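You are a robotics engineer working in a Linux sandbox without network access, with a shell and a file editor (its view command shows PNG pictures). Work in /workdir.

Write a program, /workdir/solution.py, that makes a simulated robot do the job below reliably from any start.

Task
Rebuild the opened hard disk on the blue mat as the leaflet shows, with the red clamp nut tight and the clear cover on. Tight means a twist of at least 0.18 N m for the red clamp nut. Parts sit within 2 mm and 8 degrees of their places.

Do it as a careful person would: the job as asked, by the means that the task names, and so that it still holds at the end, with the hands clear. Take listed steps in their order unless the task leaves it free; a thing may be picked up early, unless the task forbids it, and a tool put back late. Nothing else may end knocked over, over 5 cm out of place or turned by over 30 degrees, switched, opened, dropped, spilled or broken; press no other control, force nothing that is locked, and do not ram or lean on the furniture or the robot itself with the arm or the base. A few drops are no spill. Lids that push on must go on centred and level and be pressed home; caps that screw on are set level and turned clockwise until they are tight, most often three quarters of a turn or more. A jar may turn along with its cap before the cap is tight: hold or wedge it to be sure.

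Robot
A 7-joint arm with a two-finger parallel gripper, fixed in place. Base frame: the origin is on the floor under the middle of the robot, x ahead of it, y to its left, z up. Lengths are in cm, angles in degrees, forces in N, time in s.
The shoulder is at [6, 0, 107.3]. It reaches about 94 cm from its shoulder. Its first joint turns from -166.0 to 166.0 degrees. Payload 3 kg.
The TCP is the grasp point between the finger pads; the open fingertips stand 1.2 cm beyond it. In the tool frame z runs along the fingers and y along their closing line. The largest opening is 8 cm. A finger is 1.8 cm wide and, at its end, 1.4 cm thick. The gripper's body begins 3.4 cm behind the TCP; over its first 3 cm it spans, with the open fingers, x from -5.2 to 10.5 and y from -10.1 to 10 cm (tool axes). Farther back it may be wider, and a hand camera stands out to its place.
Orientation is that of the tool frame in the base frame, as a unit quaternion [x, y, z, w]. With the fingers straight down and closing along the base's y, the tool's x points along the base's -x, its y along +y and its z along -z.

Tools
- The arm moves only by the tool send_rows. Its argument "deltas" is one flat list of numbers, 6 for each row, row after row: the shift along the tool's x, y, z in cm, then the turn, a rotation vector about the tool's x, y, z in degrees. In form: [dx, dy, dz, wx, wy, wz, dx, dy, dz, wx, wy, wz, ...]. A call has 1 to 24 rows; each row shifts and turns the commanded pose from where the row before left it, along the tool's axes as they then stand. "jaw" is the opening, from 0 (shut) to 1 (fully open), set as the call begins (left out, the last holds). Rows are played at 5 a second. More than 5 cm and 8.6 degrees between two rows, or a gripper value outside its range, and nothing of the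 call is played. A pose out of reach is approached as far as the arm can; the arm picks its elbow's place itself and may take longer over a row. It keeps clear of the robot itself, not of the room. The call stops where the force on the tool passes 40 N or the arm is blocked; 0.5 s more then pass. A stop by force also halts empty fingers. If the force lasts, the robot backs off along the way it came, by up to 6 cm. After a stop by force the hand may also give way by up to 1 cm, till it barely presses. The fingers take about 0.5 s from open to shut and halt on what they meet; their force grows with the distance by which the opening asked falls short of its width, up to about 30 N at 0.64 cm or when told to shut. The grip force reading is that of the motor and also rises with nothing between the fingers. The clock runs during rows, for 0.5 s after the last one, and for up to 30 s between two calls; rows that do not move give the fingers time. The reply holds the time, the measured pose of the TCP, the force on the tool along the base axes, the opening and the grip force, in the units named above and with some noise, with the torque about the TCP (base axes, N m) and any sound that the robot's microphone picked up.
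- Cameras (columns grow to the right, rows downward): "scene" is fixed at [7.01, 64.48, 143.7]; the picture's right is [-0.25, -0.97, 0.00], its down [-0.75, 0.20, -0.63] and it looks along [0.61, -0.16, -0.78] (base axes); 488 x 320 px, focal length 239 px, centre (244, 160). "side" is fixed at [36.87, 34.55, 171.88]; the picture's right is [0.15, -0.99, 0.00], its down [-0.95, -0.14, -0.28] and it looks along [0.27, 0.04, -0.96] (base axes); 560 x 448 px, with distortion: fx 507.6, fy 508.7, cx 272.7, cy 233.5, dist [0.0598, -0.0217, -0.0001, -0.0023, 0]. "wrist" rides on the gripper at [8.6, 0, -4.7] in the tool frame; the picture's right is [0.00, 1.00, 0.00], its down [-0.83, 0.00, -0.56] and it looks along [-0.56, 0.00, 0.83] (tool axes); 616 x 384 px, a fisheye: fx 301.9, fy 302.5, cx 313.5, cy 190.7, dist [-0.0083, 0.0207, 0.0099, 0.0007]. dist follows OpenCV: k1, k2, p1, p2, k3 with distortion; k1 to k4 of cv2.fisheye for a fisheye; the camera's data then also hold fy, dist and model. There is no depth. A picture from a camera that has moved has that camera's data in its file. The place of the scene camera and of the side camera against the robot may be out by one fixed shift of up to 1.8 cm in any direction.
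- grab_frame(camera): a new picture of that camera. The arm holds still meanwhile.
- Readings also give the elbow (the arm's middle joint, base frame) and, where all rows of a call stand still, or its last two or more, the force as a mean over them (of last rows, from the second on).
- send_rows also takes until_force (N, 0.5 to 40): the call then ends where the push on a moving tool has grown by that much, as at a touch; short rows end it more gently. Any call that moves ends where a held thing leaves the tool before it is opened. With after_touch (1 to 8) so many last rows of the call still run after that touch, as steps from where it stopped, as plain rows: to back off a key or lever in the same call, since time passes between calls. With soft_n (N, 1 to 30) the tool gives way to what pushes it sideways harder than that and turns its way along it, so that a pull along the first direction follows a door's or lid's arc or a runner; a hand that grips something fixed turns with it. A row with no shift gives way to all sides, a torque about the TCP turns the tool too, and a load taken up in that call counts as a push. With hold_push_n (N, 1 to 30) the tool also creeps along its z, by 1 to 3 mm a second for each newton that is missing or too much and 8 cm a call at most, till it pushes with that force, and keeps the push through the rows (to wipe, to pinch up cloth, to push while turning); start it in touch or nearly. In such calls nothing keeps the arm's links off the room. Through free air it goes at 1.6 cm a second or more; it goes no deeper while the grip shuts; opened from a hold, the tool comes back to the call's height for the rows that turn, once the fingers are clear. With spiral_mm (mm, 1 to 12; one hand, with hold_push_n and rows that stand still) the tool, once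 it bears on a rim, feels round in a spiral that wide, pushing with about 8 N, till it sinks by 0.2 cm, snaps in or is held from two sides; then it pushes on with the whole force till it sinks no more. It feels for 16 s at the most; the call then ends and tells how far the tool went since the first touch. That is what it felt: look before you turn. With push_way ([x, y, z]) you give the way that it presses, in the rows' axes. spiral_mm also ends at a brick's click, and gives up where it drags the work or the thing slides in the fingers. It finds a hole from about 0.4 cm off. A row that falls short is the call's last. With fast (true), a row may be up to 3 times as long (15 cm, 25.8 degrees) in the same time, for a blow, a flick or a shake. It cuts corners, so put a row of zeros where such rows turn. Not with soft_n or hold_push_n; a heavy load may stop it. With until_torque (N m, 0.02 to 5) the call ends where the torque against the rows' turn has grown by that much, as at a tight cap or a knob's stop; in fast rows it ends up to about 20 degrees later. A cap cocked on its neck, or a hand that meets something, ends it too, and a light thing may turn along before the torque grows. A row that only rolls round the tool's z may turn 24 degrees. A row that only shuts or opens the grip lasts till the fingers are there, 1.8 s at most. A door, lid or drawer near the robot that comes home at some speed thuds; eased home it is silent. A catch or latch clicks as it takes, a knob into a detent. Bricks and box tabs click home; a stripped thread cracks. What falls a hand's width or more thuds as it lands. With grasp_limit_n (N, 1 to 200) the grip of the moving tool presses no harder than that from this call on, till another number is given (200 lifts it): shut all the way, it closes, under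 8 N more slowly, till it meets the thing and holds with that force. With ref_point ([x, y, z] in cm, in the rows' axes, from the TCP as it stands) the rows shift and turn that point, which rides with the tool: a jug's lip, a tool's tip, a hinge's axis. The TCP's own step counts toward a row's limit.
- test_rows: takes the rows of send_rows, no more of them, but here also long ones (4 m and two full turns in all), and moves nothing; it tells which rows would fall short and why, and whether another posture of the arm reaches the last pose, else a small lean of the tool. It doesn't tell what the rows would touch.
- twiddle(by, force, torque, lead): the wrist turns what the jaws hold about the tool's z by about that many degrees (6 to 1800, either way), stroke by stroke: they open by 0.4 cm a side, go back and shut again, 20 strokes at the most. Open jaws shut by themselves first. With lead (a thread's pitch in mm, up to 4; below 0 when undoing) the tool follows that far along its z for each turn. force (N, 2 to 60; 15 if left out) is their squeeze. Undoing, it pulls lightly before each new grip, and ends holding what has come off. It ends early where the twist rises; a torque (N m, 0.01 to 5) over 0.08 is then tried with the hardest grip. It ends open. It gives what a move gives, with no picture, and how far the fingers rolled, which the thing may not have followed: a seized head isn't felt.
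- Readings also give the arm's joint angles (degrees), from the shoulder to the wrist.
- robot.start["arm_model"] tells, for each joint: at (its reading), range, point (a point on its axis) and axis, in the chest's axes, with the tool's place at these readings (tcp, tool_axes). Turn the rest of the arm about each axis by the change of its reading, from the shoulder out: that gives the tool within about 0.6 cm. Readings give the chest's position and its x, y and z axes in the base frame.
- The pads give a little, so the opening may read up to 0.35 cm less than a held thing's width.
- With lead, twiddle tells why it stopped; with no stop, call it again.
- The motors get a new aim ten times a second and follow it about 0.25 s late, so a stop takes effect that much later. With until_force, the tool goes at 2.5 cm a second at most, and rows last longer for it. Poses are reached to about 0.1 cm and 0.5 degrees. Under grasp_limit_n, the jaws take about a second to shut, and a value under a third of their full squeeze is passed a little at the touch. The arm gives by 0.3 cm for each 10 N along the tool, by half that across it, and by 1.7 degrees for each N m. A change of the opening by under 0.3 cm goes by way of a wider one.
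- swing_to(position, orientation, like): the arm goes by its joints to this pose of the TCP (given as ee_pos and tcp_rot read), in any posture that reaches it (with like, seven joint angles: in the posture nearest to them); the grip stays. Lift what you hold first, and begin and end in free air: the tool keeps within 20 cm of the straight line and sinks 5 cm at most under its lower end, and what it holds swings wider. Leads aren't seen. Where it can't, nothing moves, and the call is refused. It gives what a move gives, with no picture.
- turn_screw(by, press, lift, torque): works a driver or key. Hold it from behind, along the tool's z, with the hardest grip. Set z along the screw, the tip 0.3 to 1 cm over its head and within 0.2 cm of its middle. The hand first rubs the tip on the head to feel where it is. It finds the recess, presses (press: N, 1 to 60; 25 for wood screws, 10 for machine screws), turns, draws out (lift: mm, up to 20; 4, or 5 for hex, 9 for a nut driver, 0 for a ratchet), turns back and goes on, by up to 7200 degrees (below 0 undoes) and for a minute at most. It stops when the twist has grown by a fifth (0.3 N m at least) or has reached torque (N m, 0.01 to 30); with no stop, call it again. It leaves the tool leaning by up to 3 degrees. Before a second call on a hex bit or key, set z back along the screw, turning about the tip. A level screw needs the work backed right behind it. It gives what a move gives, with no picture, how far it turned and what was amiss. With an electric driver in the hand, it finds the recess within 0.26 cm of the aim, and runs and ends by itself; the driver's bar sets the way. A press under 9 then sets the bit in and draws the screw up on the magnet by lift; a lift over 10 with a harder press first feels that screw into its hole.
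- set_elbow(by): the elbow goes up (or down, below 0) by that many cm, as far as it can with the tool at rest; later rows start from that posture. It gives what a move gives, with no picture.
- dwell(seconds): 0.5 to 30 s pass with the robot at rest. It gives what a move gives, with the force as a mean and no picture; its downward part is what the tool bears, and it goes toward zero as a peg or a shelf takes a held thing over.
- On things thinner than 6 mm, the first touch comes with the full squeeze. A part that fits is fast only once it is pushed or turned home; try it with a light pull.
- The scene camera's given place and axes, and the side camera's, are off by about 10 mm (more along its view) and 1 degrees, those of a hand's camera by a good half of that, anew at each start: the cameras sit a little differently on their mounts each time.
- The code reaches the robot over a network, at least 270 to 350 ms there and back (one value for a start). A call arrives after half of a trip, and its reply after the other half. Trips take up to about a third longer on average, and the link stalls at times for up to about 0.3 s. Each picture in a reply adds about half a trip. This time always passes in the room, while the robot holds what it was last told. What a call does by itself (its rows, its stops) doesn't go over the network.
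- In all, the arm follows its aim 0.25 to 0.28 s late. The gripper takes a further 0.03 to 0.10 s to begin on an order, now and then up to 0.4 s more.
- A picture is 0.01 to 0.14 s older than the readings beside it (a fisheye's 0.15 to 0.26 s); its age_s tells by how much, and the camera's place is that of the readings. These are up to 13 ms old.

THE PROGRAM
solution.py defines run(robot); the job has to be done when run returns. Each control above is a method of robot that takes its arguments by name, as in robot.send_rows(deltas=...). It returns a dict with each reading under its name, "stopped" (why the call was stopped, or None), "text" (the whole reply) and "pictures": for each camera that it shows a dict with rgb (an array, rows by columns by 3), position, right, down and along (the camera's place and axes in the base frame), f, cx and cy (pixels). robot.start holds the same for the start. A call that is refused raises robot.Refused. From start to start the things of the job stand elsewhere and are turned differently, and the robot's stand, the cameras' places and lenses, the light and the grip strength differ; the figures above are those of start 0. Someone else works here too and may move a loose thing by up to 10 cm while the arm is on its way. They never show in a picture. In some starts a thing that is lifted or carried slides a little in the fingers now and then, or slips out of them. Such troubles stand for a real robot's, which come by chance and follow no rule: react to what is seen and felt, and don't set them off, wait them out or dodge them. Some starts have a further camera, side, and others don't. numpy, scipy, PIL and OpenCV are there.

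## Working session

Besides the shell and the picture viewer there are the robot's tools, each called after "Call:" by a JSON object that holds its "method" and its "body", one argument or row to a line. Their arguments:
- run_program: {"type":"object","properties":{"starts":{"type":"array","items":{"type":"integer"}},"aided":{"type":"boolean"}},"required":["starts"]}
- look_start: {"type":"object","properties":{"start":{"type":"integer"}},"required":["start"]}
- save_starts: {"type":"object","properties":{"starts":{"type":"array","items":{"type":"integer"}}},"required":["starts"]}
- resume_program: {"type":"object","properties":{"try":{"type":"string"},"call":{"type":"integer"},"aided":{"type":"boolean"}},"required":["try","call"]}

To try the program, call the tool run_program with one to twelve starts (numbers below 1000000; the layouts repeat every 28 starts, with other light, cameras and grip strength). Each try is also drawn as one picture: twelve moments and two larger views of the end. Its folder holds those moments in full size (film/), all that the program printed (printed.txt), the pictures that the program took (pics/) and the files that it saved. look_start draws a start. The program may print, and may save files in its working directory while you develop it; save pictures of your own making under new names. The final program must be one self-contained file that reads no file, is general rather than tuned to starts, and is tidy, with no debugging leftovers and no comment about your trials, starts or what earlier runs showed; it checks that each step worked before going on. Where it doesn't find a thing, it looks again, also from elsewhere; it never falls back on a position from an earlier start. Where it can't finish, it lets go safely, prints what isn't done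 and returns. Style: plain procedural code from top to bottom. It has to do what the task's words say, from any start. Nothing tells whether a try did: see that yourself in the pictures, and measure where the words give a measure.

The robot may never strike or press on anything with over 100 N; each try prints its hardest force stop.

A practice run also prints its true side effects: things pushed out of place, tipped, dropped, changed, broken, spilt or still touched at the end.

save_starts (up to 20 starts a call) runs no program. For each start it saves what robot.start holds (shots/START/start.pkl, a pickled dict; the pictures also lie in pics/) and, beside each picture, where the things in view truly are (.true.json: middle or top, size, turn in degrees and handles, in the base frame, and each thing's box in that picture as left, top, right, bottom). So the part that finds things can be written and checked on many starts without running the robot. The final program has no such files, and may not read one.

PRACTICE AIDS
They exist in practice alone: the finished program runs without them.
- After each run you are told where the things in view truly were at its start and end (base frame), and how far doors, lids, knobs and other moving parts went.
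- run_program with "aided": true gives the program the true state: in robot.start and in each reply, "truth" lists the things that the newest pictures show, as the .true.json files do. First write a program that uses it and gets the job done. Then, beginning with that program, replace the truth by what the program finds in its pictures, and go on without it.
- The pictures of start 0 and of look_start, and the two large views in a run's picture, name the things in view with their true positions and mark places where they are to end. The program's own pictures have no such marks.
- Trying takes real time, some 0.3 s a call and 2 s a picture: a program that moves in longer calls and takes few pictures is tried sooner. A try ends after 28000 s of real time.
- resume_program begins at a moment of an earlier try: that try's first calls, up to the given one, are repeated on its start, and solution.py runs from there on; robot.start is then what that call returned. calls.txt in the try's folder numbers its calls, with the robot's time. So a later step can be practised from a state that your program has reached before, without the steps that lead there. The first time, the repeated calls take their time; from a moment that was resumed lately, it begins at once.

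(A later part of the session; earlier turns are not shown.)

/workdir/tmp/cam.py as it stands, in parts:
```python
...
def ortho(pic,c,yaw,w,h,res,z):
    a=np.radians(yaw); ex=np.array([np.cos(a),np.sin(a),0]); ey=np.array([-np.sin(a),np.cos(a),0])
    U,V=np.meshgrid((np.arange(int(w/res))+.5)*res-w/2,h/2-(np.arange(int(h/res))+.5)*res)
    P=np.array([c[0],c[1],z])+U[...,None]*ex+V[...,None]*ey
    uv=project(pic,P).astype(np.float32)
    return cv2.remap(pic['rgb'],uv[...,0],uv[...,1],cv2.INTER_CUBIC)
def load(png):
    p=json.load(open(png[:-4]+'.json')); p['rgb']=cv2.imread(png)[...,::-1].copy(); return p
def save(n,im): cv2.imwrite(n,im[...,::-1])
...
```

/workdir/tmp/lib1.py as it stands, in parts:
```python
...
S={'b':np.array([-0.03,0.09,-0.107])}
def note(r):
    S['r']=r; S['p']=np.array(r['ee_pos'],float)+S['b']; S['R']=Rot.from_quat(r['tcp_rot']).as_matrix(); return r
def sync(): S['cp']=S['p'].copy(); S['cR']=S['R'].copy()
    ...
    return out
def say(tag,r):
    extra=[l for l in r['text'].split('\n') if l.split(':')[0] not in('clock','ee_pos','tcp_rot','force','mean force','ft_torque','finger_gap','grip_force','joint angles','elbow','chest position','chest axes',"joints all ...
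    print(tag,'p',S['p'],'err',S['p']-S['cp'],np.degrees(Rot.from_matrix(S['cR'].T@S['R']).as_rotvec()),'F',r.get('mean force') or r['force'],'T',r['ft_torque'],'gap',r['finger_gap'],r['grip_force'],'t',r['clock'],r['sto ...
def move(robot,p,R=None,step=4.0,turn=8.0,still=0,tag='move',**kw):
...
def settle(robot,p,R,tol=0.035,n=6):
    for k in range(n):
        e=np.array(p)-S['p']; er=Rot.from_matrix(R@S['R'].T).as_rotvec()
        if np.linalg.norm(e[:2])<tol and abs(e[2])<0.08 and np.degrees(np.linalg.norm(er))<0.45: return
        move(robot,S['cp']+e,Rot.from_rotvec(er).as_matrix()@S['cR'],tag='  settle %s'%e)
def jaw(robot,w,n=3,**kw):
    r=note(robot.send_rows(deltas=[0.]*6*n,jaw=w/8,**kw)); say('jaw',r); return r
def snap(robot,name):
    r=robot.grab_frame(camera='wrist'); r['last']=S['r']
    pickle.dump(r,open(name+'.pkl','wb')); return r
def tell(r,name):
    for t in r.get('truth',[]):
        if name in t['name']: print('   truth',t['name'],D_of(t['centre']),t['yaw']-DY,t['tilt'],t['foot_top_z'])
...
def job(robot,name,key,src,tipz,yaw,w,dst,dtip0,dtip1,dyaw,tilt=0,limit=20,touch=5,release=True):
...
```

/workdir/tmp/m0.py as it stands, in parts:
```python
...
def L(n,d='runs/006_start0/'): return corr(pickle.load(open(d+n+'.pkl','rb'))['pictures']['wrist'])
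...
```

```bash
cd /workdir; tail -3 runs/007_start0/calls.txt | cut -c1-200; python3 - <<'E'
s=open('tmp/lib1.py').read()
s=s.replace("""def say(tag,r):
""","""def say(tag,r):
    if tag.startswith(('move','  settle')) and not r['stopped']: return
""")
s=s.replace(",r['stopped'],extra)",",[x[:300] for x in extra])")
s=s.replace("move(robot,S['cp']+e,","move(robot,S['cp']+0.6*e,")
open('tmp/lib1.py','w').write(s)
E
cat > tmp/e4.py <<'E'
def run(robot):
    note(robot.start); sync(); S['yaw']=DY+230
    r=note(robot.twiddle(by=900,force=25,torque=0.3,lead=2)); say('twiddle',r); sync(); tell(snap(robot,'tw1'),'nut')
    r=note(robot.twiddle(by=360,force=25,torque=0.3,lead=2)); say('twiddle',r); sync(); tell(snap(robot,'tw2'),'nut')
    S['yaw']=np.degrees(np.arctan2(-S['R'][1,0],-S['R'][0,0])); S['yaw']+=360*(S['yaw']<-80); print('yaw',S['yaw'])
    jaw(robot,4); move(robot,[S['p'][0],S['p'][1],84]); snap(robot,'tw3')
    job(robot,'silver','silver',(63.5,24.5),76.6+0.05,-47,2.0,(4.47,-0.41),2.9,2.9,DY+28) if 0 else None
    job(robot,'silver','silver',(63.5,24.5),76.6-0.15,-47,4.6,(4.47,-0.41),2.85,1.4,DY+28) if 0 else None
    job(robot,'silver','silver',(63.5,24.5),76.6-0.1,-47,4.6,(4.47,-0.41),2.9,1.45,DY+28)
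    hub=np.array([54.0,32.2])+0.9*np.array([np.cos(np.radians(-15)),np.sin(np.radians(-15))])
    job(robot,'head','head stack',hub,75.2+0.6,165,1.6,(2.6,-1.4),3.75,1.7,DY+208)
    job(robot,'blue','blue',(66.3,21.4),76.6+0.05,-47,4.6,(4.47,-0.41),2.95,1.6,DY+28)
    job(robot,'filt','filter',(74.1,40.0),75.2+0.9,-1,2.6,(4.2,3.3),2.5,1.7,DY+90)
    job(robot,'cover','cover',(81.5,32.6),78.5,51,1.8,(0,0),6.2,4.5,DY,tilt=12,touch=10)
E
cat tmp/lib1.py tmp/e4.py > solution.py
```

```text
182 233.7 s grab_frame
183 236.2 s send_rows
184 236.5 s grab_frame
```

Call:
{"method": "resume_program", "body": {
  "try": "runs/007_start0",
  "call": 184,
  "aided": true
}}

```text
start 0: the program ran to its end; ended at 478 s after 127 calls; force stops 1, the hardest at 40 N; side effects: none; picture: runs/008_start0/film.png
truly, at the start (base frame, cm): platter middle [46.3, 65.2, 77.3], turned -43.0 degrees; spacer ring middle [59.2, 60.3, 77.2], turned -56.0 degrees; platter middle [39.8, 58.3, 77.3], turned -43.0 degrees; spacer ring middle [54.3, 57.1, 77.2], turned -56.0 degrees; platter middle [33.3, 51.4, 77.3], turned -43.0 degrees; orange head ramp middle [60.1, 34.9, 75.9], turned -79.0 degrees; silver magnet yoke middle [63.5, 24.5, 77.1], turned -47.0 degrees; head stack middle [54.0, 32.2, 75.9], turned -15.0 degrees; blue magnet yoke middle [66.3, 21.4, 76.9], turned -47.0 degrees; white air filter middle [74.1, 40.0, 76.0], turned -91.0 degrees; clear service cover middle [81.5, 32.6, 77.3], turned -129.0 degrees; red clamp nut middle [49.4, 53.8, 77.4], turned -56.0 degrees; parts board middle [67.4, 20.2, 76.4], turned -47.0 degrees; platter board middle [39.8, 58.3, 76.4], turned -43.0 degrees; ring board middle [54.3, 57.1, 76.2], turned -56.0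 degrees
truly, at the end (base frame, cm): platter middle [59.3, 47.0, 77.8], turned 4.0 degrees; spacer ring middle [59.3, 47.0, 77.6], turned -59.0 degrees; platter middle [59.3, 47.0, 77.3], turned 4.0 degrees; spacer ring middle [59.4, 47.0, 77.0], turned -57.0 degrees; platter middle [59.4, 47.0, 76.8], turned 3.0 degrees; orange head ramp middle [57.4, 43.5, 77.0], turned -17.0 degrees; silver magnet yoke middle [64.0, 41.5, 76.8], turned -17.0 degrees; head stack middle [61.3, 42.3, 77.3], turned -18.0 degrees; blue magnet yoke middle [64.0, 41.5, 77.4], turned -16.0 degrees; white air filter middle [77.0, 50.1, 76.0], turned 151.0 degrees; clear service cover middle [72.1, 36.4, 78.3], turned 168.0 degrees; red clamp nut middle [59.3, 47.0, 78.3], turned 63.0 degrees; ring board middle [54.3, 57.0, 76.2], turned -56.0 degrees; platter board middle [39.8, 58.3, 76.4], turned -43.0 degrees; parts board middle [67.4, 20.2, 76.4], turned -47.0 degrees; leaflet middle [85.5, 63.9, 88.3], turned -41.0 degrees
   truth blue magnet yoke [ 4.49 -0.44  2.2 ] 27.880000000000003 1 [77.1, 77.8]
jaw p [64.03 41.57 78.5 ] err [0.01 0.01 0.  ] [0. 0. 0.] F [-0.13, 0.18, -0.3] T [-0.03, 0.04, 0.0] gap 5.18 0.2 t 408.5 []
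   truth blue magnet yoke [ 4.49 -0.44  2.2 ] 27.880000000000003 0 [77.1, 77.7]
===== filt
jaw p [74.11 39.97 77.39] err [-0.03 -0.04 -0.03] [ 0.34 -0.12  0.06] F [0.02, -0.15, 0.11] T [0.02, 0.01, -0.04] gap 2.53 17.7 t 420.3 []
   truth white air filter [12.77  5.55  0.9 ] -46.12 0 [75.3, 76.9]
   truth white air filter [12.7   5.62  5.3 ] -46.12 0 [79.7, 81.3]
   truth white air filter [4.28 3.31 2.4 ] -0.11999999999999744 0 [76.8, 78.4]
insert p [66.48 44.35 78.66] err [0.08 0.01 0.47] [-0.09  0.21  0.4 ] F [-0.8, -0.6, 0.7] T [-0.04, 0.01, -0.03] gap 2.53 17.6 t 436.6 ["stopped in row 7: the force on the tool changed by as much as was asked; the commanded pose now lies on the row's line, as far along as the tool got"]
   tip z 2.262999999999991 lateral [0.03 0.03]
   truth white air filter [4.28 3.31 2.1 ] -0.11999999999999744 0 [76.5, 78.1]
jaw p [66.49 44.35 78.66] err [0.01 0.   0.  ] [0. 0. 0.] F [0.04, 0.27, 0.36] T [0.01, 0.02, 0.0] gap 3.21 0.1 t 438.7 []
   truth white air filter [4.35 3.24 1.9 ] -0.11999999999999744 0 [76.3, 77.9]
===== cover
jaw p [81.49 32.61 79.73] err [-0.02  0.04 -0.04] [-0.11 -0.09 -0.23] F [0.03, -0.14, -0.04] T [-0.03, 0.02, -0.01] gap 2.15 17.3 t 452.2 []
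   truth clear service cover [23.24  5.53  2.1 ] -84.12 0 [75.2, 79.5]
   truth clear service cover [23.1   5.53  4.3 ] -84.12 0 [77.4, 81.6]
move p [69.9  38.78 83.07] err [ 8.77 -6.2   1.07] [ -7.35  -1.19 -33.78] F [-0.4, 0.7, -1.0] T [-0.07, -0.05, -0.03] gap 0.63 0.1 t 458.6 ['stops so far: 1, the hardest at 40 N', 'stopped in row 9: the force on the tool passed its limit at 40 N (the readings are from after the stop); the commanded pose is now the measured one']
   truth clear service cover [13.83  1.66  3.1 ] 212.88 6 [75.2, 81.4]
insert p [61.09 45.02 80.95] err [ 0.07 -0.03 -0.02] [ 0.03 -0.27 -0.24] F [0.5, -0.7, -0.3] T [0.0, 0.0, 0.0] gap 0.0 16.9 t 472.1 ['stops so far: 1, the hardest at 40 N']
   tip z 4.552999999999997 lateral [-0.06  0.  ]
   truth clear service cover [13.83  1.66  3.1 ] 212.88 6 [75.2, 81.4]
jaw p [61.12 44.99 80.95] err [ 0.1  -0.06 -0.02] [-0.06 -0.48 -0.23] F [0.03, 0.2, -0.05] T [0.02, -0.04, 0.0] gap 2.4 0.1 t 474.2 ['stops so far: 1, the hardest at 40 N']
   truth clear service cover [13.83  1.66  3.1 ] 212.88 6 [75.2, 81.4]
```

```bash
cd /workdir; grep -v "^$" runs/008_start0/printed.txt | sed 's/stopped in row \([0-9]*\): the force on the tool changed.*/TOUCH row \1/; s/err \[[^]]*\] \[[^]]*\]//; s/0000000000[0-9]*//' | cut -c1-520 | head -44
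```

```text
twiddle p [59.32 47.1  79.34]  F [0.05, 0.11, -0.14] T [0.02, 0.04, -0.01] gap 4.44 0.0 t 286.0 ['fingers rolled: 900.0', 'strokes: 6']
   truth red clamp nut [-2.72  0.14  3.1 ] -54.12 0 [78.0, 78.7]
twiddle p [59.29 47.1  79.23]  F [-0.2, 0.2, -0.12] T [0.02, 0.01, -0.03] gap 4.44 0.1 t 310.9 ['fingers rolled: 188.0', 'strokes: 3', 'stopped: the twist at the wrist rose to the torque asked for']
   truth red clamp nut [-2.72  0.14  3.1 ] 107.88 0 [77.9, 78.7]
yaw 48.006133672441244
jaw p [59.29 47.1  79.23]  F [0.0, 0.05, -0.06] T [0.01, 0.0, -0.03] gap 4.03 0.1 t 312.8 []
===== silver
jaw p [63.48 24.51 77.74]  F [0.17, 0.05, -0.07] T [0.01, 0.01, -0.03] gap 4.57 18.0 t 325.2 []
   truth silver magnet yoke [ 16.06 -12.91   1.9 ] -2.1199999999999974 0 [76.6, 77.6]
   truth silver magnet yoke [ 16.06 -12.91   6.2 ] -2.1199999999999974 0 [80.9, 81.9]
   truth silver magnet yoke [ 4.49 -0.44  3.5 ] 27.88 0 [78.2, 79.2]
insert p [64.04 41.49 77.82]  F [0.6, -0.6, -1.6] T [-0.02, 0.01, -0.02] gap 4.57 17.9 t 337.4 []
   tip z 1.423 lateral [ 0.05 -0.01]
   truth silver magnet yoke [ 4.49 -0.44  2.  ] 27.88 0 [76.7, 77.7]
jaw p [63.96 41.63 77.86]  F [-1.45, 2.1, 0.31] T [0.02, -0.01, -0.06] gap 5.14 0.1 t 339.4 []
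   truth silver magnet yoke [ 4.49 -0.44  1.6 ] 27.88 0 [76.3, 77.3]
===== head
jaw p [54.87 32.   77.02]  F [-0.04, 0.13, 0.13] T [0.01, 0.01, 0.0] gap 1.52 18.7 t 361.5 []
   truth head stack [  4.03 -14.16   0.7 ] 28.88 1 [75.2, 76.7]
   truth head stack [  3.96 -14.23   5.8 ] 28.88 1 [80.2, 81.7]
   truth head stack [ 1.8  -1.85  3.8 ] 26.88 1 [78.2, 79.8]
insert p [61.99 42.2  80.12]  F [0.0, 0.2, -0.7] T [0.01, 0.02, -0.02] gap 1.52 18.5 t 372.3 ["TOUCH row 4
   tip z 3.722999999999999 lateral [-0.03  0.04]
   truth head stack [ 1.8  -1.85  3.8 ] 26.88 1 [78.2, 79.8]
jaw p [62.   42.21 80.11]  F [-0.08, 0.12, 0.22] T [-0.02, 0.0, 0.01] gap 2.25 0.1 t 374.4 []
   truth head stack [ 2.01 -1.78  2.1 ] 26.88 1 [76.5, 78.1]
===== blue
jaw p [66.26 21.39 77.9 ]  F [-0.06, -0.09, 0.13] T [0.02, -0.02, 0.02] gap 4.55 17.9 t 392.9 []
   truth blue magnet yoke [ 20.37 -13.13   1.7 ] -2.1199999999999974 0 [76.6, 77.2]
   truth blue magnet yoke [ 20.44 -13.06   5.8 ] -2.1199999999999974 0 [80.7, 81.2]
   truth blue magnet yoke [ 4.49 -0.44  3.2 ] 27.88 1 [78.0, 78.7]
insert p [64.02 41.56 78.5 ]  F [-0.6, 0.6, 0.2] T [-0.01, 0.0, 0.03] gap 4.55 17.5 t 406.4 ["TOUCH row 13
   tip z 2.1029999999999944 lateral [-0.01  0.03]
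   truth blue magnet yoke [ 4.49 -0.44  2.2 ] 27.88 1 [77.1, 77.8]
jaw p [64.03 41.57 78.5 ]  F [-0.13, 0.18, -0.3] T [-0.03, 0.04, 0.0] gap 5.18 0.2 t 408.5 []
   truth blue magnet yoke [ 4.49 -0.44  2.2 ] 27.88 0 [77.1, 77.7]
===== filt
jaw p [74.11 39.97 77.39]  F [0.02, -0.15, 0.11] T [0.02, 0.01, -0.04] gap 2.53 17.7 t 420.3 []
   truth white air filter [12.77  5.55  0.9 ] -46.12 0 [75.3, 76.9]
   truth white air filter [12.7   5.62  5.3 ] -46.12 0 [79.7, 81.3]
   truth white air filter [4.28 3.31 2.4 ] -0.11999999999999744 0 [76.8, 78.4]
insert p [66.48 44.35 78.66]  F [-0.8, -0.6, 0.7] T [-0.04, 0.01, -0.03] gap 2.53 17.6 t 436.6 ["TOUCH row 7
   tip z 2.262999999999991 lateral [0.03 0.03]
   truth white air filter [4.28 3.31 2.1 ] -0.11999999999999744 0 [76.5, 78.1]
```

```bash
cd /workdir; cat > tmp/v.py <<'E'
import sys; sys.path.insert(0,'tmp')
from m0 import *
def crop(d,n,x=170,y=0,w=270,h=150,s=1.6):
    return cv2.resize(L(n,d)['rgb'][::-1,::-1][y:y+h,x:x+w],None,fx=s,fy=s,interpolation=cv2.INTER_CUBIC)
a='runs/007_start0/';b='runs/008_start0/'
rows=[[crop(d,n+'_'+k) for k in 'bde'] for d,n in((a,'ramp'),(a,'p3'),(a,'s2'),(b,'silver'),(b,'head'),(b,'blue'))]
rows[2][2]=crop(b,'filt_d')
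save('tmp/a.png',np.vstack([np.hstack(r) for r in rows]))
E
python3 tmp/v.py
```

```text
(no output)
```

View /workdir/tmp/a.png

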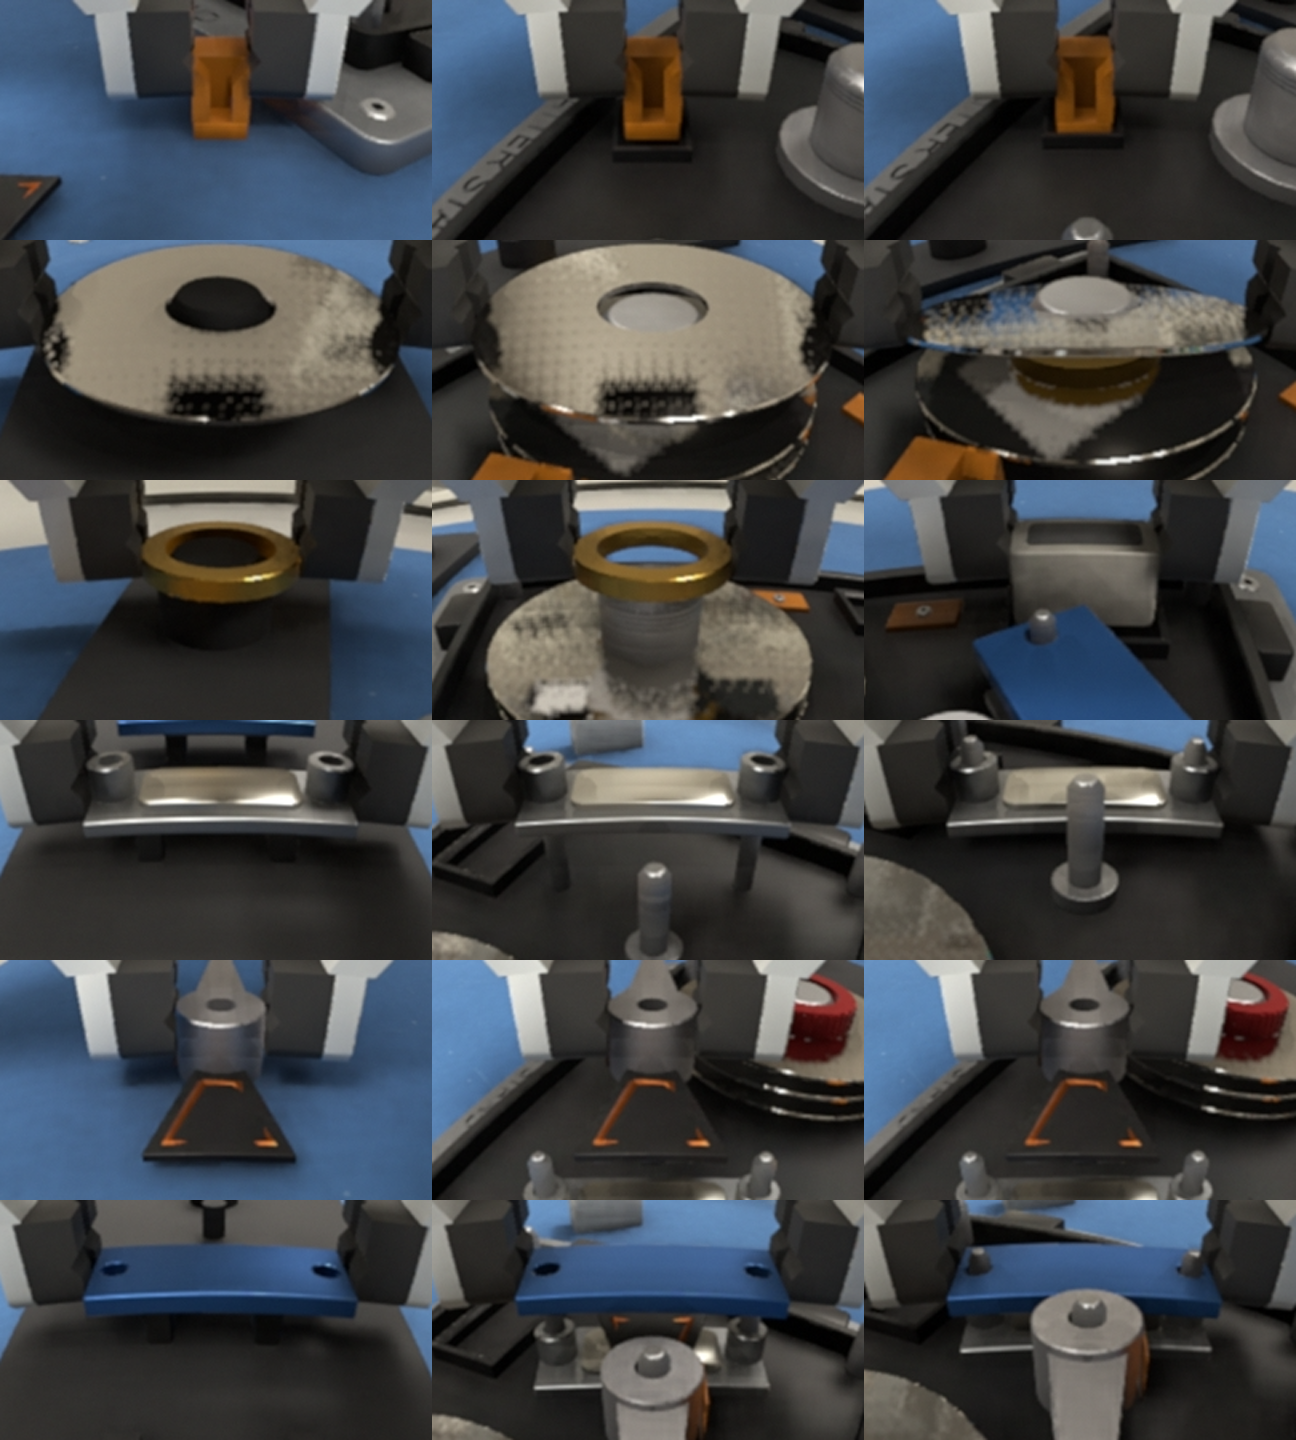

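```bash
cd /workdir; cat > tmp/a1.py <<'E'
import sys; sys.path.insert(0,'tmp')
from cam import *
np.set_printoptions(precision=2,suppress=True,linewidth=160)
for i in range(28):
    d=pickle.load(open(f'shots/{i}/start.pkl','rb')); s=''
    for c in ('side','scene','wrist'):
        p=d['pictures'][c]; o=ortho(p,(50,20),0,160,180,0.5,75.2).astype(np.float32)
        L=np.log(o+8); m=((L[...,2]-L[...,0]>0.35)&(L[...,2]-L[...,1]>0.12)&(o[...,2]>40)).astype(np.uint8)
        m=cv2.morphologyEx(m,cv2.MORPH_OPEN,np.ones((3,3),np.uint8))
        n,lab,st,_=cv2.connectedComponentsWithStats(cv2.morphologyEx(m,cv2.MORPH_CLOSE,np.ones((9,9),np.uint8)))
        if n<2: s+=f' | {c} none'; continue
        k=1+st[1:,4].argmax(); pts=np.argwhere(lab==k)[:,::-1].astype(np.float32)
        (cx,cy),(w,h),a=cv2.minAreaRect(pts)
        if w<h: w,h,a=h,w,a+90
        s+=f' | {50-80+cx*.5:.0f},{20+90-cy*.5:.0f} {w/2:.0f}x{h/2:.0f} {(-a+90)%180-90:.0f} {np.median(o[(lab==k)&(m>0)],0).astype(int)}'
    print(i,s)
E
python3 tmp/a1.py
```

```text
0  | 60,43 65x40 -45 [ 81 109 147] | 60,40 66x40 -44 [ 75 104 143] | 60,42 68x42 -45 [ 91 130 174]
1  | 57,39 65x40 -45 [ 69  98 141] | 57,39 65x40 -45 [ 61  91 135] | 59,34 55x40 -45 [ 81 125 186]
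2  | 58,30 66x41 -45 [ 81 115 159] | 61,33 66x40 -47 [ 78 107 144] | 60,27 53x41 -45 [104 149 203]
3  | 52,41 65x40 -45 [ 97 134 175] | 53,43 66x40 -44 [ 96 134 175] | 51,42 63x39 -45 [102 141 191]
4  | 56,38 65x40 -45 [ 68  99 145] | 55,42 67x41 -46 [ 66  96 140] | 54,38 64x39 -46 [ 86 124 174]
5  | 59,35 65x40 -45 [ 65  90 124] | 62,44 69x43 -45 [ 73 101 135] | 58,36 63x39 -45 [ 73  99 134]
6  | 55,31 65x40 -45 [ 60  91 132] | 56,33 66x41 -45 [ 63  95 135] | 56,33 64x39 -45 [ 66  99 140]
7  | 31,66 64x40 0 [ 72 103 146] | 30,65 64x38 0 [ 70 100 138] | 32,67 63x39 0 [ 70  99 140]
8  | 48,36 66x40 -46 [ 80 108 147] | 49,39 65x40 -45 [ 83 113 152] | 52,34 55x39 -46 [ 76 108 149]
9  | 43,57 64x40 0 [ 66  94 139] | 43,58 68x41 0 [ 69  99 140] | 41,56 63x39 0 [ 71 106 149]
10  | 76,-7 64x40 -90 [ 66 105 152] | 79,-7 66x39 -88 [ 80 107 147] | 75,-8 63x38 -90 [ 83 116 151]
11  | 53,38 65x40 -45 [ 74 105 145] | 54,41 68x41 -46 [ 74 105 146] | 55,38 64x40 -45 [ 86 116 156]
12  | 40,46 65x40 -45 [ 81 116 165] | 41,45 66x41 -45 [ 81 117 165] | 42,43 59x38 -46 [ 83 120 168]
13  | 56,37 65x40 -45 [ 77 113 157] | 53,40 62x39 -45 [ 82 115 155] | 53,38 62x38 -45 [ 79 116 160]
14  | 64,39 65x40 -44 [ 83 118 166] | 65,42 67x41 -46 [ 72 102 143] | 62,37 66x40 -45 [ 86 122 169]
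15  | 58,28 66x40 -45 [ 70 106 155] | 58,28 66x40 -46 [ 62  93 131] | 58,28 63x39 -45 [ 68 100 144]
16  | 59,34 65x40 -46 [ 62  87 116] | 61,37 67x41 -45 [48 65 85] | 58,35 62x38 -44 [ 66  90 124]
17  | 53,35 65x40 -45 [ 73 110 159] | 53,37 67x42 -45 [ 60  93 134] | 52,34 65x39 -45 [ 62  94 136]
18  | 58,42 65x40 -45 [ 63  86 119] | 59,42 66x40 -45 [ 69  99 140] | 60,41 64x39 -45 [ 60  83 117]
19  | 55,30 65x39 -46 [ 66  94 130] | 56,34 67x40 -46 [ 66  98 137] | 56,30 64x40 -45 [ 64  98 138]
20  | 63,37 65x40 -45 [ 58  81 114] | 63,39 65x40 -44 [ 62  86 122] | 62,38 64x39 -45 [ 60  86 122]
21  | 42,45 66x40 -45 [ 73 109 152] | 41,43 64x40 -46 [ 80 115 159] | 45,42 54x40 -46 [ 75 111 158]
22  | 56,47 65x40 -45 [ 89 129 181] | 56,52 68x42 -45 [ 92 131 183] | 56,45 67x40 -44 [ 81 128 189]
23  | 68,36 65x40 -45 [ 77 108 145] | 66,32 63x38 -45 [ 72 103 137] | 65,35 64x39 -46 [ 89 122 158]
24  | 57,29 65x40 -45 [ 69 102 146] | 56,28 65x39 -45 [ 61  91 129] | 58,28 64x39 -46 [ 56  85 123]
25  | 65,36 65x39 -45 [ 86 117 151] | 67,39 67x42 -44 [ 83 121 165] | 65,36 63x39 -46 [ 69  96 131]
26  | 67,28 66x40 -45 [ 69 102 146] | 68,29 66x41 -45 [ 74 111 161] | 66,27 65x39 -44 [ 66 101 145]
27  | 62,40 65x40 -45 [53 72 96] | 65,36 67x40 -46 [ 71  99 132] | 62,38 63x38 -45 [ 69  90 118]
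```

```bash
cd /workdir && ls && ls tmp runs && cat tmp/lib1.py
```

```text
pics
runs
shots
solution.py
start0
tmp
runs:
002_start1
004_start0
005_start0
006_start0
007_start0
008_start0

tmp:
a.png
a1.py
ba0.py
ba1.py
cal0.pkl
cam.py
e1.py
e2.py
e3.py
e4.py
filt.png
hub.png
lib0.py
lib1.py
lst.py
m.png
m0.py
m1.py
m2.png
m2.py
o.py
piv.png
ramp.png
t.py
t1.png
t4.png
t5.png
t9.png
v.py
import numpy as np, cv2, pickle, time
from scipy.spatial.transform import Rotation as Rot
np.set_printoptions(precision=2,suppress=True,linewidth=200)
S={'b':np.array([-0.03,0.09,-0.107])}
def note(r):
    S['r']=r; S['p']=np.array(r['ee_pos'],float)+S['b']; S['R']=Rot.from_quat(r['tcp_rot']).as_matrix(); return r
def sync(): S['cp']=S['p'].copy(); S['cR']=S['R'].copy()
def Rz(a): return Rot.from_euler('z',a,degrees=True).as_matrix()
def down(yaw,tilt=0.0,roll=0.0):
    return Rz(yaw)@np.diag([-1.,1,-1])@Rot.from_euler('yx',[-tilt,roll],degrees=True).as_matrix()
def rows_to(p0,R0,p,R,step=4.0,turn=8.0):
    rv=Rot.from_matrix(R0.T@R).as_rotvec()
    n=max(1,int(np.ceil(max(np.linalg.norm(p-p0)/step,np.degrees(np.linalg.norm(rv))/turn))))
    out=[]
    for i in range(n):
        Ri=R0@Rot.from_rotvec(rv*i/n).as_matrix()
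        out.append(list(Ri.T@(p-p0)/n)+list(np.degrees(rv)/n))
    return out
def say(tag,r):
    if tag.startswith(('move','  settle')) and not r['stopped']: return
    extra=[l for l in r['text'].split('\n') if l.split(':')[0] not in('clock','ee_pos','tcp_rot','force','mean force','ft_torque','finger_gap','grip_force','joint angles','elbow','chest position','chest axes',"joints allow a turn about the tool's z of")]
    print(tag,'p',S['p'],'err',S['p']-S['cp'],np.degrees(Rot.from_matrix(S['cR'].T@S['R']).as_rotvec()),'F',r.get('mean force') or r['force'],'T',r['ft_torque'],'gap',r['finger_gap'],r['grip_force'],'t',r['clock'],[x[:300] for x in extra])
def move(robot,p,R=None,step=4.0,turn=8.0,still=0,tag='move',**kw):
    p=np.array(p,float); R=S['cR'] if R is None else R
    rows=rows_to(S['cp'],S['cR'],p,R,step,turn)+[[0]*6]*still
    for i in range(0,len(rows),24):
        r=note(robot.send_rows(deltas=[float(x) for row in rows[i:i+24] for x in row],**kw))
        if r['stopped']: break
    S['cp']=p; S['cR']=R; say(tag,r)
    if r['stopped'] or np.linalg.norm(S['p']-p)>0.4: sync()
    return r
def turn_to(robot,p,yaw,tilt=0):
    y0=S['yaw']; p0=S['cp']; n=int(abs(yaw-y0)//170)+1
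    for i in range(1,n+1): move(robot,p0+(np.array(p)-p0)*i/n,down(y0+(yaw-y0)*i/n,tilt))
    S['yaw']=yaw
def settle(robot,p,R,tol=0.035,n=6):
    for k in range(n):
        e=np.array(p)-S['p']; er=Rot.from_matrix(R@S['R'].T).as_rotvec()
        if np.linalg.norm(e[:2])<tol and abs(e[2])<0.08 and np.degrees(np.linalg.norm(er))<0.45: return
        move(robot,S['cp']+0.6*e,Rot.from_rotvec(er).as_matrix()@S['cR'],tag='  settle %s'%e)
def jaw(robot,w,n=3,**kw):
    r=note(robot.send_rows(deltas=[0.]*6*n,jaw=w/8,**kw)); say('jaw',r); return r
def snap(robot,name):
    r=robot.grab_frame(camera='wrist'); r['last']=S['r']
    pickle.dump(r,open(name+'.pkl','wb')); return r
def tell(r,name):
    for t in r.get('truth',[]):
        if name in t['name']: print('   truth',t['name'],D_of(t['centre']),t['yaw']-DY,t['tilt'],t['foot_top_z'])
DC=np.array([61.13,44.978,75.2]); DY=-44.88
def D(u,v,z): return DC+Rz(DY)@np.array([u,v,z])
def D_of(p): return Rz(-DY)@(np.array(p)-DC)
def job(robot,name,key,src,tipz,yaw,w,dst,dtip0,dtip1,dyaw,tilt=0,limit=20,touch=5,release=True):
    print('=====',name)
    src=np.array([src[0],src[1],tipz+1.2]); R=down(yaw,tilt)
    turn_to(robot,[src[0],src[1],84],yaw,tilt)
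    move(robot,src+[0,0,2.5],jaw=min(1,(w+0.9)/8),still=1); snap(robot,name+'_a')
    move(robot,src+[0,0,0.3],step=1,until_force=5); settle(robot,src+[0,0,0],R,0.05)
    jaw(robot,0,4,grasp_limit_n=limit); tell(snap(robot,name+'_b'),key)
    move(robot,src+[0,0,1],step=0.4); move(robot,[src[0],src[1],82],still=2); tell(snap(robot,name+'_c'),key)
    turn_to(robot,D(dst[0],dst[1],6.8),dyaw,tilt); R=down(dyaw,tilt)
    q=D(dst[0],dst[1],dtip0+1.2); move(robot,q,step=1.5); settle(robot,q,R); tell(snap(robot,name+'_d'),key)
    r=move(robot,S['cp']-[0,0,dtip0-dtip1],step=0.1,until_force=touch,tag='insert'); print('   tip z',S['p'][2]-76.4, 'lateral',D_of(S['p'])[:2]-dst)
    tell(snap(robot,name+'_e'),key)
    if release:
        jaw(robot,w+0.6); move(robot,S['cp']+[0,0,3],step=0.7,still=1); tell(snap(robot,name+'_f'),key); move(robot,[S['cp'][0],S['cp'][1],84])
```

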